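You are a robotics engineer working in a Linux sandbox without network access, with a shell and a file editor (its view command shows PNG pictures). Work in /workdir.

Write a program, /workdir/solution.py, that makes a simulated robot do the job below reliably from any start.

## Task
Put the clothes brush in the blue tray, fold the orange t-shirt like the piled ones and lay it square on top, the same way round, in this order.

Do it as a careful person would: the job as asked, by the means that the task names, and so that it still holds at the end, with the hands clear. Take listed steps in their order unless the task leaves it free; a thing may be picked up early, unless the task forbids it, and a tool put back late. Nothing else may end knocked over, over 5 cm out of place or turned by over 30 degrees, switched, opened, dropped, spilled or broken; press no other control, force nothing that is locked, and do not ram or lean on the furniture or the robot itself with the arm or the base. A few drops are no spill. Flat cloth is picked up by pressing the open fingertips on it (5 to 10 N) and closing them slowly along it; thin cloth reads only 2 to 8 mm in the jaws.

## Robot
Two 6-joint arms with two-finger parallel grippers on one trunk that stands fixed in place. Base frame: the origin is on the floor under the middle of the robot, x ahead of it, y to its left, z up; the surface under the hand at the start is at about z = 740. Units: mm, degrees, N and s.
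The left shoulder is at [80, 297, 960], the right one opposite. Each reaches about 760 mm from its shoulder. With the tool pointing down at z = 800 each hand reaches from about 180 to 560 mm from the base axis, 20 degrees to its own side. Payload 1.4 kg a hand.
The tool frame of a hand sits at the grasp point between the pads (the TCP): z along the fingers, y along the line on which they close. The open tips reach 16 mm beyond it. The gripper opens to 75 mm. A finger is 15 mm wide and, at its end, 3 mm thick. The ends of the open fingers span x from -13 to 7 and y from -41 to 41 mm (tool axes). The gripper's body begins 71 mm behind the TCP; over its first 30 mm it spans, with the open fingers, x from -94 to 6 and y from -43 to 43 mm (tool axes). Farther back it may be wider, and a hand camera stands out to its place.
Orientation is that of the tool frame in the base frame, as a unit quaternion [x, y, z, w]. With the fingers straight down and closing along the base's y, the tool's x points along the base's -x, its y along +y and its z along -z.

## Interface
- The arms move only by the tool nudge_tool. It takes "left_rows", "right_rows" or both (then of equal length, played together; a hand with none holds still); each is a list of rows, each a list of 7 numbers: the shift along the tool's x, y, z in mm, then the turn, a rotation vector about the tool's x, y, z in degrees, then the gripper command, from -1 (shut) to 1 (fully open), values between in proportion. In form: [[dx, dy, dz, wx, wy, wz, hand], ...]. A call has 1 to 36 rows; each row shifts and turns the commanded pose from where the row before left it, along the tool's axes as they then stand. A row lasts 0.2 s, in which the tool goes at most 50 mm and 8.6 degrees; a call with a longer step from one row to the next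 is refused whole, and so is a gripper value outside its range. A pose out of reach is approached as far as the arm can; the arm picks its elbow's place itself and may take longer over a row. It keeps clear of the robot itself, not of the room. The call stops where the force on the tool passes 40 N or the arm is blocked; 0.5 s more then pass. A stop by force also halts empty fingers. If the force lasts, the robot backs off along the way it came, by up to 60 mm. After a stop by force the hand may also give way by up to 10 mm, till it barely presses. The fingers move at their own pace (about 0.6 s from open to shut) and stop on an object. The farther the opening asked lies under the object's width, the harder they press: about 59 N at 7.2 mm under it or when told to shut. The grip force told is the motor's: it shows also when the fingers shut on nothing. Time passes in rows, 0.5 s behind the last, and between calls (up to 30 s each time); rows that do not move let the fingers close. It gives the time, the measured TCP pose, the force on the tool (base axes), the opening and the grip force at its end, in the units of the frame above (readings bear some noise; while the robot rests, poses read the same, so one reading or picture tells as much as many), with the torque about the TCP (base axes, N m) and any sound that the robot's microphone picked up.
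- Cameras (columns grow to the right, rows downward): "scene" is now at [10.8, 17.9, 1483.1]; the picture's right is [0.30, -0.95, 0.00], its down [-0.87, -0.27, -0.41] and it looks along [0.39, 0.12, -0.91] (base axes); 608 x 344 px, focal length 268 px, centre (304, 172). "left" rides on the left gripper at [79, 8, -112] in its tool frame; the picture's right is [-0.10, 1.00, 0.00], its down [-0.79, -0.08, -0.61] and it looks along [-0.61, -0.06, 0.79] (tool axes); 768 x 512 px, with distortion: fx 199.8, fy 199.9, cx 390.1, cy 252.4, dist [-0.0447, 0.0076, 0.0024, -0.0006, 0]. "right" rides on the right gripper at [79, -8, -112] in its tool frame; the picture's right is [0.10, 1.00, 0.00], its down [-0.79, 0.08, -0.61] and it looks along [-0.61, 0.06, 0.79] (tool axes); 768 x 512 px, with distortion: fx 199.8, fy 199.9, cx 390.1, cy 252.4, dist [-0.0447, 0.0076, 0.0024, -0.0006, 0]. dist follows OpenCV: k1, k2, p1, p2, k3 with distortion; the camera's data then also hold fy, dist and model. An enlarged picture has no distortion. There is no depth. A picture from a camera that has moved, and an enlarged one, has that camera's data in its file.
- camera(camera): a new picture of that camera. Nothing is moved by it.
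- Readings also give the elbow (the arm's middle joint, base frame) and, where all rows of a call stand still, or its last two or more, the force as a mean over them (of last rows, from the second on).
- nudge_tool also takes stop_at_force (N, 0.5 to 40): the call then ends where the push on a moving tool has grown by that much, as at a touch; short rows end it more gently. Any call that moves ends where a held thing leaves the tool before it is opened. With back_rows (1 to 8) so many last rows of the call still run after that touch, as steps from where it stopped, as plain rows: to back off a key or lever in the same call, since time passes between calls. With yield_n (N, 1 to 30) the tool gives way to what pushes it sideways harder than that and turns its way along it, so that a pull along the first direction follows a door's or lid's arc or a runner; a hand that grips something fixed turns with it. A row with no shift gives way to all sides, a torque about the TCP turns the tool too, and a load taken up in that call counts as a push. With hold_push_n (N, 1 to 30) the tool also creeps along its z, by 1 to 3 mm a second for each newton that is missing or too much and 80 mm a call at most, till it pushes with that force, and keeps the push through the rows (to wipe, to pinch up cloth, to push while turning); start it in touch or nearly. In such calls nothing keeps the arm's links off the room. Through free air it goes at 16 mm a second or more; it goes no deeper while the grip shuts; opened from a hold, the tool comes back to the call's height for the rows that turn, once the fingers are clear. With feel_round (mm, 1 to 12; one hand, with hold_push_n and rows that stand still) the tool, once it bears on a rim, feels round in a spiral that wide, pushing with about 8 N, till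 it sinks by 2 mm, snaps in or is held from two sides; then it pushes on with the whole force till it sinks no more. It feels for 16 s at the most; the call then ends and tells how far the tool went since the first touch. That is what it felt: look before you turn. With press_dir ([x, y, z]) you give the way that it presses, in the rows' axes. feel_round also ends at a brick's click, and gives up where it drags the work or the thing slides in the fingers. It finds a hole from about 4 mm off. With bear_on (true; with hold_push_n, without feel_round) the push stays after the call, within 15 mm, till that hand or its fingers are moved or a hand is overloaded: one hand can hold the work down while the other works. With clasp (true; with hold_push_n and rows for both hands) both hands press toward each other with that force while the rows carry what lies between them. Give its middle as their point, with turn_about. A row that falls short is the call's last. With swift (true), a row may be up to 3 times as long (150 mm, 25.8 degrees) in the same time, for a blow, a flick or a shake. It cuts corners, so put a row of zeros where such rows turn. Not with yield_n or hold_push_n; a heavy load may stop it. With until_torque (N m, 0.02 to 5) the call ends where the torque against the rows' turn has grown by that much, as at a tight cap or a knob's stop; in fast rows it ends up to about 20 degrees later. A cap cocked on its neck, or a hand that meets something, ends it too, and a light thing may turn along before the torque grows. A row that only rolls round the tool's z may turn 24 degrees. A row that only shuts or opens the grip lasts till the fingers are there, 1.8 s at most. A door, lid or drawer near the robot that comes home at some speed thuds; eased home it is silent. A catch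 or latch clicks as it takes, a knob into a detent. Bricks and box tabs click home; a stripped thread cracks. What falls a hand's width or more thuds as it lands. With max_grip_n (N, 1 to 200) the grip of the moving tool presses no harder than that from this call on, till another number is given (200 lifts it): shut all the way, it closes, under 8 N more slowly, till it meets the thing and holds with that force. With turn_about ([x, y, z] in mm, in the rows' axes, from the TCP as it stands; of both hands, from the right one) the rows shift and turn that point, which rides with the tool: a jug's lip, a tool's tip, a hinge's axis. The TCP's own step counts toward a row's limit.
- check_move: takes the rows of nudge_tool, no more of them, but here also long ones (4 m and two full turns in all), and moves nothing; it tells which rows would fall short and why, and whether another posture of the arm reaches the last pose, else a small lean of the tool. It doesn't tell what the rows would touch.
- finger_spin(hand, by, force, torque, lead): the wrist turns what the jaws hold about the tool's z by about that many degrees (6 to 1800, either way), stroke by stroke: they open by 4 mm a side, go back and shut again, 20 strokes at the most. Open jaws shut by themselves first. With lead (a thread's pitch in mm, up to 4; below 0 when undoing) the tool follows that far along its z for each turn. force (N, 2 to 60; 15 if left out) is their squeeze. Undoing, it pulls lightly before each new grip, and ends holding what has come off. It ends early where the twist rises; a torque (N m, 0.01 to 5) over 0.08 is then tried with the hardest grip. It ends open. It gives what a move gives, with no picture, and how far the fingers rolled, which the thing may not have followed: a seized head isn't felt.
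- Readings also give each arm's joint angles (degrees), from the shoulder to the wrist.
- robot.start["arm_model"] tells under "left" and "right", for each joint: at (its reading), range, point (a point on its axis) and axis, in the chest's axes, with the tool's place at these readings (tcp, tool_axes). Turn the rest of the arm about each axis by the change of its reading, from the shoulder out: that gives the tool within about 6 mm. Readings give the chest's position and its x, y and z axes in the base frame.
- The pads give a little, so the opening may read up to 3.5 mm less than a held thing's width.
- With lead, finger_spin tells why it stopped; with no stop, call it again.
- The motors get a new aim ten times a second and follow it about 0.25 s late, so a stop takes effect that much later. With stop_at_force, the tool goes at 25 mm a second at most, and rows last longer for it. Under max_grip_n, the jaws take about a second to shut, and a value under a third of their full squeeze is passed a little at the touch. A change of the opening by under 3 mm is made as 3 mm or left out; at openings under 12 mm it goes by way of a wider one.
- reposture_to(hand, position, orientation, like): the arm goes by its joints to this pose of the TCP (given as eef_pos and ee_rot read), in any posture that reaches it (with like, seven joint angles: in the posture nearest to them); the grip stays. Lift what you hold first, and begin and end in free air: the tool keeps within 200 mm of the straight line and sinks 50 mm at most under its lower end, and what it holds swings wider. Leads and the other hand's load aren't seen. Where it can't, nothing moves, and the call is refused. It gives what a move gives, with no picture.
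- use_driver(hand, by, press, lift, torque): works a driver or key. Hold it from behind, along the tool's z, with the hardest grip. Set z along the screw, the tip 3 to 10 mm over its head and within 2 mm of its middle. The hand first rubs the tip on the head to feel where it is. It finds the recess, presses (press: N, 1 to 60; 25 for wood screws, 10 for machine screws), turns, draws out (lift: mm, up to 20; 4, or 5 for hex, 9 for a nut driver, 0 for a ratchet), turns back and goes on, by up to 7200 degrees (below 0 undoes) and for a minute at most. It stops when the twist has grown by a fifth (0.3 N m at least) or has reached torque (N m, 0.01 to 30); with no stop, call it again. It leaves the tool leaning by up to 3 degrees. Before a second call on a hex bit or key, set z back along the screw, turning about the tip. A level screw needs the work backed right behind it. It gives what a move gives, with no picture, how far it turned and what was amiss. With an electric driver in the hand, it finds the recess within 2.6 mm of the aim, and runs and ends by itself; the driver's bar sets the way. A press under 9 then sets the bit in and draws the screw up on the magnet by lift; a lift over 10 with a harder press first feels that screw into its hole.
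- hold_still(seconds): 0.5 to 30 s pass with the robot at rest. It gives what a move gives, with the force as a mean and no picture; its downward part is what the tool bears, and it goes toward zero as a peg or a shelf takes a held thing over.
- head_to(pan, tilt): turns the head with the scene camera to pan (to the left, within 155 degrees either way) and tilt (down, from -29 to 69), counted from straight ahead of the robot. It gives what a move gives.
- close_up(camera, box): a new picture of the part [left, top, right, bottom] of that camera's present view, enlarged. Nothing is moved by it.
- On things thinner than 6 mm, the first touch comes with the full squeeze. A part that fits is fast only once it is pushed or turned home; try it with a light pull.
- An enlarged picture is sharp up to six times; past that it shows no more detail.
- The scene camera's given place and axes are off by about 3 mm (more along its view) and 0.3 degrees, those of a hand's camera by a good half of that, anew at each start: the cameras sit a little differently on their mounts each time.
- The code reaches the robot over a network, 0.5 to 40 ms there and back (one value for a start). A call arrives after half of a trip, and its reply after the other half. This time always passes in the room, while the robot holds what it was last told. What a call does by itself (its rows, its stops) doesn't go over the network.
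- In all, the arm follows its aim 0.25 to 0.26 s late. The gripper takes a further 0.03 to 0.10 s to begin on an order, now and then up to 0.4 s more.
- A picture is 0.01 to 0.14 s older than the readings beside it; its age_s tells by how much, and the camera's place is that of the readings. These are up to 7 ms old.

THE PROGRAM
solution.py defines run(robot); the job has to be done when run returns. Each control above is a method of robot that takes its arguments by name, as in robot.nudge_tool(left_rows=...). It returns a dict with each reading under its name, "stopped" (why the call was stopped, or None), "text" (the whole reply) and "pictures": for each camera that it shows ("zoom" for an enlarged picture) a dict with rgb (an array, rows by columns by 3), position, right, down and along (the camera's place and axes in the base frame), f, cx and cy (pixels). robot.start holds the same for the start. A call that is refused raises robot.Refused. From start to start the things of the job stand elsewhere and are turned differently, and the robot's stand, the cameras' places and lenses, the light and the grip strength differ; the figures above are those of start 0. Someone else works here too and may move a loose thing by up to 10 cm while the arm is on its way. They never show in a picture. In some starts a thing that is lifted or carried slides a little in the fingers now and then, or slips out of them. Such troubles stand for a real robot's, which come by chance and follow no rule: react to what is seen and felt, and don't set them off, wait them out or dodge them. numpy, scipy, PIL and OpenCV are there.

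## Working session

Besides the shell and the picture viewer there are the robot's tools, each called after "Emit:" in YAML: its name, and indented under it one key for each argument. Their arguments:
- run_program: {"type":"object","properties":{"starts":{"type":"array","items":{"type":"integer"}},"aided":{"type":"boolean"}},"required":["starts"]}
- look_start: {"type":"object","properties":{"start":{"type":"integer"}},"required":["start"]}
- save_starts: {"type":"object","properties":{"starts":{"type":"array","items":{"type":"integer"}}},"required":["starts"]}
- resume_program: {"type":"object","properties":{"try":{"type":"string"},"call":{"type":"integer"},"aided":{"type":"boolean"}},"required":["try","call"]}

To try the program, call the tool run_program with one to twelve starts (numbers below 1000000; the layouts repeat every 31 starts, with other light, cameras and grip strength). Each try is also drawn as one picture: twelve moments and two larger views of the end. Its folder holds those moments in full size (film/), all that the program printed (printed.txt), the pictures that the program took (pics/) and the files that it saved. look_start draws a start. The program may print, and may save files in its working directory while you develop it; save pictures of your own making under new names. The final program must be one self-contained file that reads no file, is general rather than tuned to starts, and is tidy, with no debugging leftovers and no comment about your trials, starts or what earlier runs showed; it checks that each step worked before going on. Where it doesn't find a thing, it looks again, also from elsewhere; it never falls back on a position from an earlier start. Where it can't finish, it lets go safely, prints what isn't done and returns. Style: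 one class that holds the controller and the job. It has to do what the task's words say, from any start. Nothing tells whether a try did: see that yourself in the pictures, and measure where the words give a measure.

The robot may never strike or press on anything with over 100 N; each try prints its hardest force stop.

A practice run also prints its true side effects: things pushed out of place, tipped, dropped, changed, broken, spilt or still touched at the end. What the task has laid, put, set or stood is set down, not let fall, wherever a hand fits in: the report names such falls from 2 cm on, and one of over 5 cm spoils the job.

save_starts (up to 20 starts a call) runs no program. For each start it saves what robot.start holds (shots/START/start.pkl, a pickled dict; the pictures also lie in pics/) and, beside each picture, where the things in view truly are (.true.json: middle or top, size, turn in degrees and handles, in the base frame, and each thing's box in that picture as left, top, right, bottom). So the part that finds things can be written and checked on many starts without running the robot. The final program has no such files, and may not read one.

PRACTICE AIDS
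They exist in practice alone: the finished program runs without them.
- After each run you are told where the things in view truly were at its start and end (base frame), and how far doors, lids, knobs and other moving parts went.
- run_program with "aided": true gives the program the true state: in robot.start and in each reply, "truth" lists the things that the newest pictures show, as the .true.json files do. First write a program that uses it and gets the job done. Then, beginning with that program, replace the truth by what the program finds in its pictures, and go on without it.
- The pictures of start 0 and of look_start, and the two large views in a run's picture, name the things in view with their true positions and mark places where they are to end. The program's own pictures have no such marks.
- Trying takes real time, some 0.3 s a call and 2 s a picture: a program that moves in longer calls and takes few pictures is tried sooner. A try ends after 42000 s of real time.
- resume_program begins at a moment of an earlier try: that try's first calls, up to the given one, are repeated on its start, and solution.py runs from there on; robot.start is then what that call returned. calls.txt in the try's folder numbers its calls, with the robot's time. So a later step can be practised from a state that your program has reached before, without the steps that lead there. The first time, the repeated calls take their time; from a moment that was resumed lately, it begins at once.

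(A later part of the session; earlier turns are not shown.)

Emit:
run_program:
  starts: [713,714,716,717,718,725,727,736,739,742,722,731]

```text
start 713: the program ran to its end; ended at 269 s after 118 calls; force stops 0; side effects: none; picture: runs/053_start713/film.png
truly, at the start (base frame, mm): clothes brush middle [325.0, -70.0, 757.0], turned 168.0 degrees; tee tray top [603.0, -215.0, 744.0], turned -129.0 degrees; orange t-shirt middle [454.0, 240.0, 742.0], its own corners (two of the hem, then the upper outer ends) [[204.0, 45.0, 742.0], [185.0, 409.0, 743.0], [567.0, 521.0, 743.0], [595.0, -27.0, 743.0]], the middle of its top edge [678.0, 252.0, 742.0], 100% lying open; folded club shirt middle [323.0, -282.0, 771.0], turned -86.0 degrees; folded club shirt middle [324.0, -288.0, 750.0], turned -89.0 degrees; blue tray middle [603.0, -215.0, 751.0], turned -129.0 degrees; paper tape roll middle [224.0, 560.0, 752.0], turned -90.0 degrees
truly, at the end (base frame, mm): clothes brush middle [601.0, -213.0, 761.0], turned -120.0 degrees; tee tray top [603.0, -215.0, 744.0], turned -129.0 degrees; orange t-shirt middle [294.0, -290.0, 792.0], its own corners (two of the hem, then the upper outer ends) [[404.0, -242.0, 787.0], [430.0, -362.0, 789.0], [333.0, -265.0, 795.0], [333.0, -310.0, 787.0]], the middle of its top edge [415.0, -273.0, 783.0], 28% lying open; paper tape roll middle [224.0, 560.0, 752.0], turned -90.0 degrees; remote middle [249.0, -620.0, 749.0], turned -10.0 degrees; preamp middle [389.0, -630.0, 751.0], turned -98.0 degrees; mailer left inner wall middle [306.0, -741.0, 741.0], turned to 0.0 degrees (shut 90.0, open 0.0); mailer left wall top middle [306.0, -775.0, 741.0], turned to 0.0 degrees (shut 90.0,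 open 0.0); folded club shirt middle [323.0, -282.0, 771.0], turned -86.0 degrees; folded club shirt middle [324.0, -288.0, 750.0], turned -89.0 degrees; mailer left outer wall middle [306.0, -810.0, 741.0], turned to -0.0 degrees (shut 90.0, open 0.0); mailer left front ear middle [217.0, -819.0, 741.0], turned to -0.0 degrees (shut 90.0, open 0.0); mailer left back ear middle [395.0, -819.0, 741.0], turned to 0.0 degrees (shut 90.0, open 0.0); badge carton middle [614.0, -420.0, 770.0], turned -90.0 degrees; mailer left lid wing middle [486.0, -830.0, 741.0], turned to 0.0 degrees (shut 90.0, open 0.0); mailer middle [306.0, -940.0, 741.0], turned -90.0 degrees
truly, parts that move: mailer left inner wall turns from 90 (shut) to 0 (open) degrees: 0 at the start, 0 to 0 on the way, 0 at the end; mailer left wall top turns from 90 (shut) to 0 (open) degrees: 0 at the start, 0 to 0 on the way, 0 at the end; mailer left outer wall turns from 90 (shut) to 0 (open) degrees: -0 at the start, -0 to -0 on the way, -0 at the end; mailer left back ear turns from 90 (shut) to 0 (open) degrees: 0 at the start, 0 to 0 on the way, 0 at the end; mailer left lid wing turns from 90 (shut) to 0 (open) degrees: 0 at the start, 0 to 0 on the way, 0 at the end; mailer left front ear turns from 90 (shut) to 0 (open) degrees: -0 at the start, -0 to -0 on the way, -0 at the end; mailer back wall turns from 90 (shut) to 0 (open) degrees: -0 at the start, -0 to -0 on the way, -0 at the end

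start 714: the program ran to its end; ended at 256 s after 117 calls; force stops 0; side effects: none; picture: runs/053_start714/film.png
truly, at the start (base frame, mm): clothes brush middle [270.0, -142.0, 757.0], turned -10.0 degrees; tee tray top [542.0, -237.0, 744.0], turned -95.0 degrees; orange t-shirt middle [454.0, 190.0, 742.0], its own corners (two of the hem, then the upper outer ends) [[204.0, -5.0, 742.0], [185.0, 359.0, 743.0], [567.0, 471.0, 743.0], [595.0, -77.0, 743.0]], the middle of its top edge [678.0, 202.0, 742.0], 100% lying open; folded club shirt middle [310.0, -307.0, 771.0], turned -86.0 degrees; folded club shirt middle [311.0, -313.0, 750.0], turned -89.0 degrees; blue tray middle [542.0, -237.0, 751.0], turned -95.0 degrees; paper tape roll middle [224.0, 510.0, 752.0], turned -90.0 degrees; badge carton middle [614.0, -470.0, 770.0], turned -90.0 degrees
truly, at the end (base frame, mm): clothes brush middle [539.0, -235.0, 761.0], turned 84.0 degrees; tee tray top [542.0, -237.0, 744.0], turned -95.0 degrees; orange t-shirt middle [289.0, -305.0, 794.0], its own corners (two of the hem, then the upper outer ends) [[395.0, -251.0, 787.0], [399.0, -348.0, 788.0], [309.0, -262.0, 806.0], [348.0, -331.0, 788.0]], the middle of its top edge [419.0, -308.0, 783.0], 28% lying open; paper tape roll middle [224.0, 510.0, 752.0], turned -90.0 degrees; remote middle [249.0, -670.0, 749.0], turned -10.0 degrees; preamp middle [389.0, -680.0, 751.0], turned -98.0 degrees; mailer left inner wall middle [306.0, -791.0, 741.0], turned to 0.0 degrees (shut 90.0, open 0.0); folded club shirt middle [310.0, -307.0, 771.0], turned -86.0 degrees; folded club shirt middle [311.0, -313.0, 750.0], turned -89.0 degrees; mailer left wall top middle [306.0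, -825.0, 741.0], turned to 0.0 degrees (shut 90.0, open 0.0); mailer left outer wall middle [306.0, -860.0, 741.0], turned to -0.0 degrees (shut 90.0, open 0.0); badge carton middle [614.0, -470.0, 770.0], turned -90.0 degrees; mailer left front ear middle [217.0, -869.0, 741.0], turned to -0.0 degrees (shut 90.0, open 0.0); mailer left back ear middle [395.0, -869.0, 741.0], turned to 0.0 degrees (shut 90.0, open 0.0); mailer left lid wing middle [486.0, -880.0, 741.0], turned to 0.0 degrees (shut 90.0, open 0.0)
truly, parts that move: mailer left inner wall turns from 90 (shut) to 0 (open) degrees: 0 at the start, 0 to 0 on the way, 0 at the end; mailer left back ear turns from 90 (shut) to 0 (open) degrees: 0 at the start, 0 to 0 on the way, 0 at the end; mailer left lid wing turns from 90 (shut) to 0 (open) degrees: 0 at the start, 0 to 0 on the way, 0 at the end; mailer left outer wall turns from 90 (shut) to 0 (open) degrees: -0 at the start, -0 to -0 on the way, -0 at the end; mailer left front ear turns from 90 (shut) to 0 (open) degrees: -0 at the start, -0 to -0 on the way, -0 at the end; mailer left wall top turns from 90 (shut) to 0 (open) degrees: 0 at the start, 0 to 0 on the way, 0 at the end

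start 716: the program ran to its end; ended at 271 s after 119 calls; force stops 0; side effects: none; picture: runs/053_start716/film.png
truly, at the start (base frame, mm): clothes brush middle [233.0, -166.0, 757.0], turned 8.0 degrees; tee tray top [600.0, -259.0, 744.0], turned -84.0 degrees; orange t-shirt middle [454.0, 140.0, 742.0], its own corners (two of the hem, then the upper outer ends) [[204.0, -55.0, 742.0], [185.0, 309.0, 743.0], [567.0, 421.0, 743.0], [595.0, -127.0, 743.0]], the middle of its top edge [678.0, 152.0, 742.0], 100% lying open; folded club shirt middle [322.0, -346.0, 771.0], turned -84.0 degrees; folded club shirt middle [325.0, -350.0, 750.0], turned -87.0 degrees; blue tray middle [600.0, -259.0, 751.0], turned -84.0 degrees; paper tape roll middle [224.0, 460.0, 752.0], turned -90.0 degrees
truly, at the end (base frame, mm): clothes brush middle [595.0, -256.0, 761.0], turned -86.0 degrees; tee tray top [600.0, -259.0, 744.0], turned -84.0 degrees; orange t-shirt middle [314.0, -341.0, 795.0], its own corners (two of the hem, then the upper outer ends) [[421.0, -299.0, 787.0], [429.0, -357.0, 786.0], [356.0, -294.0, 801.0], [367.0, -358.0, 795.0]], the middle of its top edge [436.0, -328.0, 783.0], 27% lying open; paper tape roll middle [224.0, 460.0, 752.0], turned -90.0 degrees; folded club shirt middle [322.0, -346.0, 771.0], turned -84.0 degrees; folded club shirt middle [325.0, -350.0, 750.0], turned -87.0 degrees; remote middle [249.0, -720.0, 749.0], turned -10.0 degrees; preamp middle [389.0, -730.0, 751.0], turned -98.0 degrees; badge carton middle [614.0, -520.0, 770.0], turned -90.0 degrees; mailer left inner wall middle [306.0, -841.0, 741.0], turned to 0.0 degrees (shut 90.0, open 0.0); mailer left wall top middle [306.0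, -875.0, 741.0], turned to 0.0 degrees (shut 90.0, open 0.0); mailer left outer wall middle [306.0, -910.0, 741.0], turned to -0.0 degrees (shut 90.0, open 0.0); mailer left back ear middle [395.0, -919.0, 741.0], turned to 0.0 degrees (shut 90.0, open 0.0); mailer left front ear middle [217.0, -919.0, 741.0], turned to -0.0 degrees (shut 90.0, open 0.0)
truly, parts that move: mailer left inner wall turns from 90 (shut) to 0 (open) degrees: 0 at the start, 0 to 0 on the way, 0 at the end; mailer left outer wall turns from 90 (shut) to 0 (open) degrees: -0 at the start, -0 to -0 on the way, -0 at the end; mailer left back ear turns from 90 (shut) to 0 (open) degrees: 0 at the start, 0 to 0 on the way, 0 at the end; mailer left front ear turns from 90 (shut) to 0 (open) degrees: -0 at the start, -0 to -0 on the way, -0 at the end; room door lever turns from 0 (shut) to 40 (open) degrees: -0 at the start, -0 to -0 on the way, -0 at the end; mailer left wall top turns from 90 (shut) to 0 (open) degrees: 0 at the start, 0 to 0 on the way, 0 at the end

start 717: the program ran to its end; ended at 285 s after 120 calls; force stops 0; side effects: none; picture: runs/053_start717/film.png
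truly, at the start (base frame, mm): clothes brush middle [381.0, -35.0, 757.0], turned -47.0 degrees; tee tray top [636.0, -230.0, 744.0], turned -93.0 degrees; orange t-shirt middle [554.0, 240.0, 742.0], its own corners (two of the hem, then the upper outer ends) [[304.0, 45.0, 742.0], [285.0, 409.0, 743.0], [667.0, 521.0, 743.0], [695.0, -27.0, 743.0]], the middle of its top edge [778.0, 252.0, 742.0], 100% lying open; folded club shirt middle [412.0, -257.0, 771.0], turned -87.0 degrees; folded club shirt middle [411.0, -264.0, 750.0], turned -90.0 degrees; blue tray middle [636.0, -230.0, 751.0], turned -93.0 degrees; paper tape roll middle [324.0, 560.0, 752.0], turned -90.0 degrees
truly, at the end (base frame, mm): clothes brush middle [643.0, -231.0, 761.0], turned -95.0 degrees; tee tray top [636.0, -230.0, 744.0], turned -93.0 degrees; orange t-shirt middle [395.0, -255.0, 795.0], its own corners (two of the hem, then the upper outer ends) [[498.0, -166.0, 783.0], [503.0, -298.0, 788.0], [410.0, -244.0, 800.0], [466.0, -272.0, 789.0]], the middle of its top edge [518.0, -268.0, 783.0], 28% lying open; paper tape roll middle [324.0, 560.0, 752.0], turned -90.0 degrees; remote middle [349.0, -620.0, 749.0], turned -10.0 degrees; preamp middle [489.0, -630.0, 751.0], turned -98.0 degrees; mailer left inner wall middle [406.0, -741.0, 741.0], turned to 0.0 degrees (shut 90.0, open 0.0); mailer left wall top middle [406.0, -775.0, 741.0], turned to 0.0 degrees (shut 90.0, open 0.0); mailer left front ear middle [317.0, -819.0, 741.0], turned to -0.0 degrees (shut 90.0, open 0.0); mailer left outer wall middle [406.0, -810.0, 741.0], turned to -0.0 degrees (shut 90.0, open 0.0); folded club shirt middle [412.0, -257.0, 771.0], turned -87.0 degrees; folded club shirt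 middle [411.0, -264.0, 750.0], turned -90.0 degrees; mailer left back ear middle [495.0, -819.0, 741.0], turned to 0.0 degrees (shut 90.0, open 0.0); mailer front wall middle [316.0, -940.0, 741.0], turned to 0.0 degrees (shut 90.0, open 0.0)
truly, parts that move: mailer left inner wall turns from 90 (shut) to 0 (open) degrees: 0 at the start, 0 to 0 on the way, 0 at the end; mailer left wall top turns from 90 (shut) to 0 (open) degrees: 0 at the start, 0 to 0 on the way, 0 at the end; mailer left front ear turns from 90 (shut) to 0 (open) degrees: -0 at the start, -0 to -0 on the way, -0 at the end; mailer left outer wall turns from 90 (shut) to 0 (open) degrees: -0 at the start, -0 to -0 on the way, -0 at the end; mailer left back ear turns from 90 (shut) to 0 (open) degrees: 0 at the start, 0 to 0 on the way, 0 at the end; mailer left lid wing turns from 90 (shut) to 0 (open) degrees: 0 at the start, 0 to 0 on the way, 0 at the end; mailer front wall turns from 90 (shut) to 0 (open) degrees: 0 at the start, 0 to 0 on the way, 0 at the end

start 718: the program ran to its end; ended at 293 s after 124 calls; force stops 0; side effects: none; picture: runs/053_start718/film.png
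truly, at the start (base frame, mm): clothes brush middle [395.0, -33.0, 757.0], turned 177.0 degrees; tee tray top [640.0, -183.0, 744.0], turned -87.0 degrees; orange t-shirt middle [554.0, 240.0, 742.0], its own corners (two of the hem, then the upper outer ends) [[304.0, 45.0, 742.0], [285.0, 409.0, 743.0], [667.0, 521.0, 743.0], [695.0, -27.0, 743.0]], the middle of its top edge [778.0, 252.0, 742.0], 100% lying open; folded club shirt middle [421.0, -230.0, 771.0], turned -83.0 degrees; folded club shirt middle [424.0, -234.0, 750.0], turned -86.0 degrees; blue tray middle [640.0, -183.0, 751.0], turned -87.0 degrees; paper tape roll middle [324.0, 560.0, 752.0], turned -90.0 degrees
truly, at the end (base frame, mm): clothes brush middle [646.0, -177.0, 761.0], turned 90.0 degrees; tee tray top [640.0, -183.0, 744.0], turned -87.0 degrees; orange t-shirt middle [411.0, -232.0, 794.0], its own corners (two of the hem, then the upper outer ends) [[520.0, -138.0, 791.0], [521.0, -258.0, 786.0], [467.0, -210.0, 791.0], [475.0, -242.0, 797.0]], the middle of its top edge [535.0, -235.0, 783.0], 29% lying open; paper tape roll middle [324.0, 560.0, 752.0], turned -90.0 degrees; remote middle [349.0, -620.0, 749.0], turned -10.0 degrees; preamp middle [489.0, -630.0, 751.0], turned -98.0 degrees; mailer left inner wall middle [406.0, -741.0, 741.0], turned to 0.0 degrees (shut 90.0, open 0.0); mailer left wall top middle [406.0, -775.0, 741.0], turned to 0.0 degrees (shut 90.0, open 0.0); mailer left front ear middle [317.0, -819.0, 741.0], turned to -0.0 degrees (shut 90.0, open 0.0); mailer left outer wall middle [406.0, -810.0, 741.0], turned to -0.0 degrees (shut 90.0, open 0.0); folded club shirt middle [421.0, -230.0, 771.0], turned -83.0 degrees; folded club shirt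 middle [424.0, -234.0, 750.0], turned -86.0 degrees; mailer left back ear middle [495.0, -819.0, 741.0], turned to 0.0 degrees (shut 90.0, open 0.0); mailer front wall middle [316.0, -940.0, 741.0], turned to 0.0 degrees (shut 90.0, open 0.0)
truly, parts that move: mailer left inner wall turns from 90 (shut) to 0 (open) degrees: 0 at the start, 0 to 0 on the way, 0 at the end; mailer left wall top turns from 90 (shut) to 0 (open) degrees: 0 at the start, 0 to 0 on the way, 0 at the end; mailer left outer wall turns from 90 (shut) to 0 (open) degrees: -0 at the start, -0 to -0 on the way, -0 at the end; mailer left back ear turns from 90 (shut) to 0 (open) degrees: 0 at the start, 0 to 0 on the way, 0 at the end; mailer left front ear turns from 90 (shut) to 0 (open) degrees: -0 at the start, -0 to -0 on the way, -0 at the end; mailer front wall turns from 90 (shut) to 0 (open) degrees: 0 at the start, 0 to 0 on the way, 0 at the end; mailer left lid wing turns from 90 (shut) to 0 (open) degrees: 0 at the start, 0 to 0 on the way, 0 at the end

start 725: the program ran to its end; ended at 296 s after 129 calls; force stops 0; side effects: none; picture: runs/053_start725/film.png
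truly, at the start (base frame, mm): clothes brush middle [362.0, -49.0, 757.0], turned 12.0 degrees; orange t-shirt middle [554.0, 290.0, 742.0], its own corners (two of the hem, then the upper outer ends) [[304.0, 95.0, 742.0], [285.0, 459.0, 743.0], [667.0, 571.0, 743.0], [695.0, 23.0, 743.0]], the middle of its top edge [778.0, 302.0, 742.0], 100% lying open; folded club shirt middle [419.0, -221.0, 771.0], turned -87.0 degrees; folded club shirt middle [419.0, -227.0, 750.0], turned -89.0 degrees
truly, at the end (base frame, mm): clothes brush middle [714.0, -162.0, 761.0], turned -104.0 degrees; tee tray top [698.0, -183.0, 744.0], turned -103.0 degrees; orange t-shirt middle [400.0, -226.0, 797.0], its own corners (two of the hem, then the upper outer ends) [[529.0, -185.0, 791.0], [507.0, -244.0, 791.0], [429.0, -210.0, 794.0], [469.0, -235.0, 799.0]], the middle of its top edge [516.0, -231.0, 789.0], 26% lying open; paper tape roll middle [324.0, 610.0, 752.0], turned -90.0 degrees; remote middle [349.0, -570.0, 749.0], turned -10.0 degrees; preamp middle [489.0, -580.0, 751.0], turned -98.0 degrees; mailer left inner wall middle [406.0, -691.0, 741.0], turned to 0.0 degrees (shut 90.0, open 0.0); mailer left wall top middle [406.0, -725.0, 741.0], turned to 0.0 degrees (shut 90.0, open 0.0); mailer left front ear middle [317.0, -769.0, 741.0], turned to -0.0 degrees (shut 90.0, open 0.0); mailer left outer wall middle [406.0, -760.0, 741.0], turned to -0.0 degrees (shut 90.0, open 0.0); mailer left back ear middle [495.0, -769.0, 741.0], turned to 0.0 degrees (shut 90.0, open 0.0); folded club shirt middle [418.0, -221.0, 771.0], turned -87.0 degrees; folded club shirt middle [419.0, -227.0, 750.0], turned -89.0 degrees; mailer front wall middle [316.0, -890.0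, 741.0], turned to 0.0 degrees (shut 90.0, open 0.0); mailer middle [406.0, -890.0, 741.0], turned -90.0 degrees; mailer left lid wing middle [586.0, -780.0, 741.0], turned to 0.0 degrees (shut 90.0, open 0.0)
truly, parts that move: mailer left inner wall turns from 90 (shut) to 0 (open) degrees: 0 at the start, 0 to 0 on the way, 0 at the end; mailer left wall top turns from 90 (shut) to 0 (open) degrees: 0 at the start, 0 to 0 on the way, 0 at the end; mailer left front ear turns from 90 (shut) to 0 (open) degrees: -0 at the start, -0 to -0 on the way, -0 at the end; mailer left outer wall turns from 90 (shut) to 0 (open) degrees: -0 at the start, -0 to -0 on the way, -0 at the end; mailer left back ear turns from 90 (shut) to 0 (open) degrees: 0 at the start, 0 to 0 on the way, 0 at the end; mailer left lid wing turns from 90 (shut) to 0 (open) degrees: 0 at the start, 0 to 0 on the way, 0 at the end; mailer back wall turns from 90 (shut) to 0 (open) degrees: -0 at the start, -0 to -0 on the way, -0 at the end; mailer front wall turns from 90 (shut) to 0 (open) degrees: 0 at the start, 0 to 0 on the way, 0 at the end

start 727: the program ran to its end; ended at 271 s after 117 calls; force stops 0; side effects: none; picture: runs/053_start727/film.png
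truly, at the start (base frame, mm): clothes brush middle [355.0, 25.0, 757.0], turned 30.0 degrees; tee tray top [627.0, -171.0, 744.0], turned -95.0 degrees; orange t-shirt middle [539.0, 276.0, 742.0], its own corners (two of the hem, then the upper outer ends) [[290.0, 78.0, 742.0], [269.0, 443.0, 743.0], [650.0, 557.0, 743.0], [681.0, 9.0, 743.0]], the middle of its top edge [763.0, 288.0, 742.0], 100% lying open; folded club shirt middle [415.0, -218.0, 771.0], turned -90.0 degrees; folded club shirt middle [413.0, -227.0, 750.0], turned -92.0 degrees; blue tray middle [627.0, -171.0, 751.0], turned -95.0 degrees
truly, at the end (base frame, mm): clothes brush middle [630.0, -168.0, 761.0], turned -97.0 degrees; tee tray top [627.0, -171.0, 744.0], turned -95.0 degrees; orange t-shirt middle [394.0, -220.0, 795.0], its own corners (two of the hem, then the upper outer ends) [[502.0, -176.0, 786.0], [515.0, -246.0, 788.0], [464.0, -206.0, 798.0], [443.0, -241.0, 804.0]], the middle of its top edge [511.0, -217.0, 787.0], 27% lying open; paper tape roll middle [324.0, 610.0, 752.0], turned -90.0 degrees; remote middle [349.0, -570.0, 749.0], turned -10.0 degrees; preamp middle [489.0, -580.0, 751.0], turned -98.0 degrees; mailer left inner wall middle [406.0, -691.0, 741.0], turned to 0.0 degrees (shut 90.0, open 0.0); mailer left wall top middle [406.0, -725.0, 741.0], turned to 0.0 degrees (shut 90.0, open 0.0); mailer left front ear middle [317.0, -769.0, 741.0], turned to -0.0 degrees (shut 90.0, open 0.0); mailer left outer wall middle [406.0, -760.0, 741.0], turned to -0.0 degrees (shut 90.0, open 0.0); mailer left back ear middle [495.0, -769.0, 741.0], turned to 0.0 degrees (shut 90.0, open 0.0); folded club shirt middle [415.0, -218.0, 771.0], turned -90.0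 degrees; folded club shirt middle [413.0, -227.0, 750.0], turned -92.0 degrees; mailer front wall middle [316.0, -890.0, 741.0], turned to 0.0 degrees (shut 90.0, open 0.0); mailer middle [406.0, -890.0, 741.0], turned -90.0 degrees; mailer left lid wing middle [586.0, -780.0, 741.0], turned to 0.0 degrees (shut 90.0, open 0.0)
truly, parts that move: mailer left inner wall turns from 90 (shut) to 0 (open) degrees: 0 at the start, 0 to 0 on the way, 0 at the end; mailer left wall top turns from 90 (shut) to 0 (open) degrees: 0 at the start, 0 to 0 on the way, 0 at the end; mailer left outer wall turns from 90 (shut) to 0 (open) degrees: -0 at the start, -0 to -0 on the way, -0 at the end; mailer left back ear turns from 90 (shut) to 0 (open) degrees: 0 at the start, 0 to 0 on the way, 0 at the end; mailer left lid wing turns from 90 (shut) to 0 (open) degrees: 0 at the start, 0 to 0 on the way, 0 at the end; mailer back wall turns from 90 (shut) to 0 (open) degrees: -0 at the start, -0 to -0 on the way, -0 at the end; mailer left front ear turns from 90 (shut) to 0 (open) degrees: -0 at the start, -0 to -0 on the way, -0 at the end; mailer front wall turns from 90 (shut) to 0 (open) degrees: 0 at the start, 0 to 0 on the way, 0 at the end

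start 736: the program ran to its end; ended at 265 s after 117 calls; force stops 0; side effects: none; picture: runs/053_start736/film.png
truly, at the start (base frame, mm): clothes brush middle [375.0, -69.0, 757.0], turned 23.0 degrees; tee tray top [682.0, -152.0, 744.0], turned -78.0 degrees; orange t-shirt middle [554.0, 240.0, 742.0], its own corners (two of the hem, then the upper outer ends) [[304.0, 45.0, 742.0], [285.0, 409.0, 743.0], [667.0, 521.0, 743.0], [695.0, -27.0, 743.0]], the middle of its top edge [778.0, 252.0, 742.0], 100% lying open; folded club shirt middle [414.0, -285.0, 771.0], turned -85.0 degrees; folded club shirt middle [416.0, -291.0, 750.0], turned -88.0 degrees; blue tray middle [682.0, -152.0, 751.0], turned -78.0 degrees
truly, at the end (base frame, mm): clothes brush middle [687.0, -157.0, 761.0], turned 107.0 degrees; tee tray top [676.0, -154.0, 744.0], turned -79.0 degrees; orange t-shirt middle [407.0, -291.0, 793.0], its own corners (two of the hem, then the upper outer ends) [[517.0, -243.0, 785.0], [533.0, -323.0, 787.0], [443.0, -256.0, 795.0], [458.0, -321.0, 791.0]], the middle of its top edge [527.0, -291.0, 786.0], 28% lying open; paper tape roll middle [324.0, 560.0, 752.0], turned -90.0 degrees; remote middle [349.0, -620.0, 749.0], turned -10.0 degrees; preamp middle [489.0, -630.0, 751.0], turned -98.0 degrees; mailer left inner wall middle [406.0, -741.0, 741.0], turned to 0.0 degrees (shut 90.0, open 0.0); mailer left wall top middle [406.0, -775.0, 741.0], turned to 0.0 degrees (shut 90.0, open 0.0); mailer left front ear middle [317.0, -819.0, 741.0], turned to -0.0 degrees (shut 90.0, open 0.0); mailer left outer wall middle [406.0, -810.0, 741.0], turned to -0.0 degrees (shut 90.0, open 0.0); folded club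 shirt middle [414.0, -285.0, 771.0], turned -85.0 degrees; folded club shirt middle [416.0, -291.0, 750.0], turned -88.0 degrees; mailer left back ear middle [495.0, -819.0, 741.0], turned to 0.0 degrees (shut 90.0, open 0.0); mailer front wall middle [316.0, -940.0, 741.0], turned to 0.0 degrees (shut 90.0, open 0.0); mailer left lid wing middle [586.0, -830.0, 741.0], turned to 0.0 degrees (shut 90.0, open 0.0); mailer middle [406.0, -940.0, 741.0], turned -90.0 degrees
truly, parts that move: mailer left inner wall turns from 90 (shut) to 0 (open) degrees: 0 at the start, 0 to 0 on the way, 0 at the end; mailer left wall top turns from 90 (shut) to 0 (open) degrees: 0 at the start, 0 to 0 on the way, 0 at the end; mailer left outer wall turns from 90 (shut) to 0 (open) degrees: -0 at the start, -0 to -0 on the way, -0 at the end; mailer left back ear turns from 90 (shut) to 0 (open) degrees: 0 at the start, 0 to 0 on the way, 0 at the end; mailer left front ear turns from 90 (shut) to 0 (open) degrees: -0 at the start, -0 to -0 on the way, -0 at the end; mailer front wall turns from 90 (shut) to 0 (open) degrees: 0 at the start, 0 to 0 on the way, 0 at the end; mailer left lid wing turns from 90 (shut) to 0 (open) degrees: 0 at the start, 0 to 0 on the way, 0 at the end

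start 739: the program ran to its end; ended at 264 s after 116 calls; force stops 0; side effects: none; picture: runs/053_start739/film.png
truly, at the start (base frame, mm): clothes brush middle [337.0, -71.0, 757.0], turned 160.0 degrees; tee tray top [642.0, -153.0, 744.0], turned -107.0 degrees; orange t-shirt middle [454.0, 240.0, 742.0], its own corners (two of the hem, then the upper outer ends) [[204.0, 45.0, 742.0], [185.0, 409.0, 743.0], [567.0, 521.0, 743.0], [595.0, -27.0, 743.0]], the middle of its top edge [678.0, 252.0, 742.0], 100% lying open; folded club shirt middle [310.0, -267.0, 771.0], turned -91.0 degrees; folded club shirt middle [308.0, -276.0, 750.0], turned -94.0 degrees; blue tray middle [642.0, -153.0, 751.0], turned -107.0 degrees
truly, at the end (base frame, mm): clothes brush middle [645.0, -145.0, 761.0], turned 78.0 degrees; tee tray top [642.0, -153.0, 744.0], turned -107.0 degrees; orange t-shirt middle [301.0, -268.0, 793.0], its own corners (two of the hem, then the upper outer ends) [[422.0, -221.0, 787.0], [414.0, -317.0, 787.0], [339.0, -226.0, 798.0], [367.0, -286.0, 788.0]], the middle of its top edge [421.0, -272.0, 785.0], 28% lying open; paper tape roll middle [224.0, 560.0, 752.0], turned -90.0 degrees; remote middle [249.0, -620.0, 749.0], turned -10.0 degrees; preamp middle [389.0, -630.0, 751.0], turned -98.0 degrees; mailer left inner wall middle [306.0, -741.0, 741.0], turned to 0.0 degrees (shut 90.0, open 0.0); mailer left wall top middle [306.0, -775.0, 741.0], turned to 0.0 degrees (shut 90.0, open 0.0); folded club shirt middle [310.0, -267.0, 771.0], turned -91.0 degrees; folded club shirt middle [308.0, -276.0, 750.0], turned -94.0 degrees; mailer left outer wall middle [306.0, -810.0, 741.0], turned to -0.0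 degrees (shut 90.0, open 0.0); mailer left back ear middle [395.0, -819.0, 741.0], turned to 0.0 degrees (shut 90.0, open 0.0); mailer left front ear middle [217.0, -819.0, 741.0], turned to -0.0 degrees (shut 90.0, open 0.0); badge carton middle [614.0, -420.0, 770.0], turned -90.0 degrees; mailer left lid wing middle [486.0, -830.0, 741.0], turned to 0.0 degrees (shut 90.0, open 0.0)
truly, parts that move: mailer left inner wall turns from 90 (shut) to 0 (open) degrees: 0 at the start, 0 to 0 on the way, 0 at the end; mailer left back ear turns from 90 (shut) to 0 (open) degrees: 0 at the start, 0 to 0 on the way, 0 at the end; mailer left lid wing turns from 90 (shut) to 0 (open) degrees: 0 at the start, 0 to 0 on the way, 0 at the end; mailer left outer wall turns from 90 (shut) to 0 (open) degrees: -0 at the start, -0 to -0 on the way, -0 at the end; mailer left front ear turns from 90 (shut) to 0 (open) degrees: -0 at the start, -0 to -0 on the way, -0 at the end; mailer left wall top turns from 90 (shut) to 0 (open) degrees: 0 at the start, 0 to 0 on the way, 0 at the end

start 742: the program ran to its end; ended at 256 s after 113 calls; force stops 0; side effects: none; picture: runs/053_start742/film.png
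truly, at the start (base frame, mm): clothes brush middle [300.0, -107.0, 757.0], turned -39.0 degrees; tee tray top [624.0, -210.0, 744.0], turned -104.0 degrees; orange t-shirt middle [454.0, 190.0, 742.0], its own corners (two of the hem, then the upper outer ends) [[204.0, -5.0, 742.0], [185.0, 359.0, 743.0], [567.0, 471.0, 743.0], [595.0, -77.0, 743.0]], the middle of its top edge [678.0, 202.0, 742.0], 100% lying open; folded club shirt middle [314.0, -306.0, 771.0], turned -91.0 degrees; folded club shirt middle [312.0, -316.0, 750.0], turned -93.0 degrees
truly, at the end (base frame, mm): clothes brush middle [632.0, -206.0, 761.0], turned -107.0 degrees; tee tray top [624.0, -210.0, 744.0], turned -104.0 degrees; orange t-shirt middle [311.0, -308.0, 793.0], its own corners (two of the hem, then the upper outer ends) [[425.0, -262.0, 786.0], [423.0, -351.0, 787.0], [352.0, -281.0, 796.0], [384.0, -328.0, 790.0]], the middle of its top edge [431.0, -320.0, 785.0], 29% lying open; paper tape roll middle [224.0, 510.0, 752.0], turned -90.0 degrees; remote middle [249.0, -670.0, 749.0], turned -10.0 degrees; preamp middle [389.0, -680.0, 751.0], turned -98.0 degrees; folded club shirt middle [314.0, -306.0, 771.0], turned -91.0 degrees; folded club shirt middle [312.0, -316.0, 750.0], turned -93.0 degrees; mailer left inner wall middle [306.0, -791.0, 741.0], turned to 0.0 degrees (shut 90.0, open 0.0); mailer left wall top middle [306.0, -825.0, 741.0], turned to 0.0 degrees (shut 90.0, open 0.0); badge carton middle [614.0, -470.0, 770.0], turned -90.0 degrees; mailer left outer wall middle [306.0, -860.0, 741.0], turned to -0.0 degrees (shut 90.0, open 0.0); mailer left front ear middle [217.0, -869.0, 741.0], turned to -0.0 degrees (shut 90.0, open 0.0); mailer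 left back ear middle [395.0, -869.0, 741.0], turned to 0.0 degrees (shut 90.0, open 0.0)
truly, parts that move: mailer left inner wall turns from 90 (shut) to 0 (open) degrees: 0 at the start, 0 to 0 on the way, 0 at the end; mailer left wall top turns from 90 (shut) to 0 (open) degrees: 0 at the start, 0 to 0 on the way, 0 at the end; mailer left outer wall turns from 90 (shut) to 0 (open) degrees: -0 at the start, -0 to -0 on the way, -0 at the end; mailer left back ear turns from 90 (shut) to 0 (open) degrees: 0 at the start, 0 to 0 on the way, 0 at the end; mailer left lid wing turns from 90 (shut) to 0 (open) degrees: 0 at the start, 0 to 0 on the way, 0 at the end; mailer left front ear turns from 90 (shut) to 0 (open) degrees: -0 at the start, -0 to -0 on the way, -0 at the end

start 722: the program ran to its end; ended at 261 s after 113 calls; force stops 0; side effects: none; picture: runs/053_start722/film.png
truly, at the start (base frame, mm): clothes brush middle [415.0, -200.0, 757.0], turned -17.0 degrees; tee tray top [617.0, -274.0, 744.0], turned -105.0 degrees; orange t-shirt middle [454.0, 140.0, 742.0], its own corners (two of the hem, then the upper outer ends) [[204.0, -55.0, 742.0], [185.0, 309.0, 743.0], [567.0, 421.0, 743.0], [595.0, -127.0, 743.0]], the middle of its top edge [678.0, 152.0, 742.0], 100% lying open; folded club shirt middle [307.0, -395.0, 771.0], turned -88.0 degrees; folded club shirt middle [306.0, -402.0, 750.0], turned -90.0 degrees; blue tray middle [617.0, -274.0, 751.0], turned -105.0 degrees; paper tape roll middle [224.0, 460.0, 752.0], turned -90.0 degrees
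truly, at the end (base frame, mm): clothes brush middle [626.0, -268.0, 761.0], turned -105.0 degrees; tee tray top [617.0, -274.0, 744.0], turned -105.0 degrees; orange t-shirt middle [306.0, -399.0, 793.0], its own corners (two of the hem, then the upper outer ends) [[422.0, -364.0, 785.0], [404.0, -424.0, 793.0], [369.0, -359.0, 797.0], [373.0, -436.0, 796.0]], the middle of its top edge [429.0, -403.0, 779.0], 28% lying open; paper tape roll middle [224.0, 460.0, 752.0], turned -90.0 degrees; folded club shirt middle [307.0, -395.0, 771.0], turned -88.0 degrees; folded club shirt middle [306.0, -402.0, 750.0], turned -90.0 degrees; remote middle [249.0, -720.0, 749.0], turned -10.0 degrees; preamp middle [389.0, -730.0, 751.0], turned -98.0 degrees; mailer left inner wall middle [306.0, -841.0, 741.0], turned to 0.0 degrees (shut 90.0, open 0.0); badge carton middle [614.0, -520.0, 770.0], turned -90.0 degrees; mailer left wall top middle [306.0, -875.0, 741.0], turned to 0.0 degrees (shut 90.0, open 0.0); mailer left outer wall middle [306.0, -910.0, 741.0], turned to -0.0 degrees (shut 90.0, open 0.0); mailer left front ear middle [217.0, -919.0, 741.0], turned to -0.0 degrees (shut 90.0, open 0.0); mailer left back ear middle [395.0, -919.0, 741.0], turned to 0.0 degrees (shut 90.0, open 0.0)
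truly, parts that move: mailer left inner wall turns from 90 (shut) to 0 (open) degrees: 0 at the start, 0 to 0 on the way, 0 at the end; mailer left outer wall turns from 90 (shut) to 0 (open) degrees: -0 at the start, -0 to -0 on the way, -0 at the end; mailer left front ear turns from 90 (shut) to 0 (open) degrees: -0 at the start, -0 to -0 on the way, -0 at the end; mailer left back ear turns from 90 (shut) to 0 (open) degrees: 0 at the start, 0 to 0 on the way, 0 at the end; room door lever turns from 0 (shut) to 40 (open) degrees: -0 at the start, -0 to -0 on the way, -0 at the end; mailer left wall top turns from 90 (shut) to 0 (open) degrees: 0 at the start, 0 to 0 on the way, 0 at the end

start 731: the program ran to its end; ended at 276 s after 117 calls; force stops 0; side effects: none; picture: runs/053_start731/film.png
truly, at the start (base frame, mm): clothes brush middle [426.0, -173.0, 757.0], turned -28.0 degrees; tee tray top [612.0, -322.0, 744.0], turned -96.0 degrees; orange t-shirt middle [500.0, 72.0, 742.0], its own corners (two of the hem, then the upper outer ends) [[252.0, -126.0, 742.0], [229.0, 238.0, 743.0], [609.0, 354.0, 743.0], [644.0, -193.0, 743.0]], the middle of its top edge [724.0, 86.0, 742.0], 100% lying open; folded club shirt middle [356.0, -413.0, 771.0], turned -88.0 degrees; folded club shirt middle [355.0, -420.0, 750.0], turned -90.0 degrees; blue tray middle [612.0, -322.0, 751.0], turned -96.0 degrees; paper tape roll middle [274.0, 410.0, 752.0], turned -90.0 degrees
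truly, at the end (base frame, mm): clothes brush middle [615.0, -319.0, 761.0], turned -98.0 degrees; tee tray top [612.0, -322.0, 744.0], turned -96.0 degrees; orange t-shirt middle [345.0, -418.0, 795.0], its own corners (two of the hem, then the upper outer ends) [[465.0, -374.0, 786.0], [456.0, -441.0, 793.0], [398.0, -402.0, 795.0], [397.0, -449.0, 792.0]], the middle of its top edge [463.0, -426.0, 790.0], 27% lying open; folded club shirt middle [356.0, -413.0, 771.0], turned -88.0 degrees; folded club shirt middle [355.0, -420.0, 750.0], turned -90.0 degrees; paper tape roll middle [274.0, 410.0, 752.0], turned -90.0 degrees; remote middle [299.0, -770.0, 749.0], turned -10.0 degrees; preamp middle [439.0, -780.0, 751.0], turned -98.0 degrees; mailer left inner wall middle [356.0, -891.0, 741.0], turned to 0.0 degrees (shut 90.0, open 0.0); badge carton middle [664.0, -570.0, 770.0], turned -90.0 degrees; mailer left wall top middle [356.0, -925.0, 741.0], turned to 0.0 degrees (shut 90.0, open 0.0); blue tray middle [612.0, -322.0, 751.0], turned -96.0 degrees
truly, parts that move: mailer left inner wall turns from 90 (shut) to 0 (open) degrees: 0 at the start, 0 to 0 on the way, 0 at the end; mailer left wall top turns from 90 (shut) to 0 (open) degrees: 0 at the start, 0 to 0 on the way, 0 at the end; room door lever turns from 0 (shut) to 40 (open) degrees: -0 at the start, -0 to -0 on the way, -0 at the end
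```

```bash
cd /workdir/dev; python fin.py 053; python hk.py 053 2>&1 | tail -30
```

```text
(no output)
```

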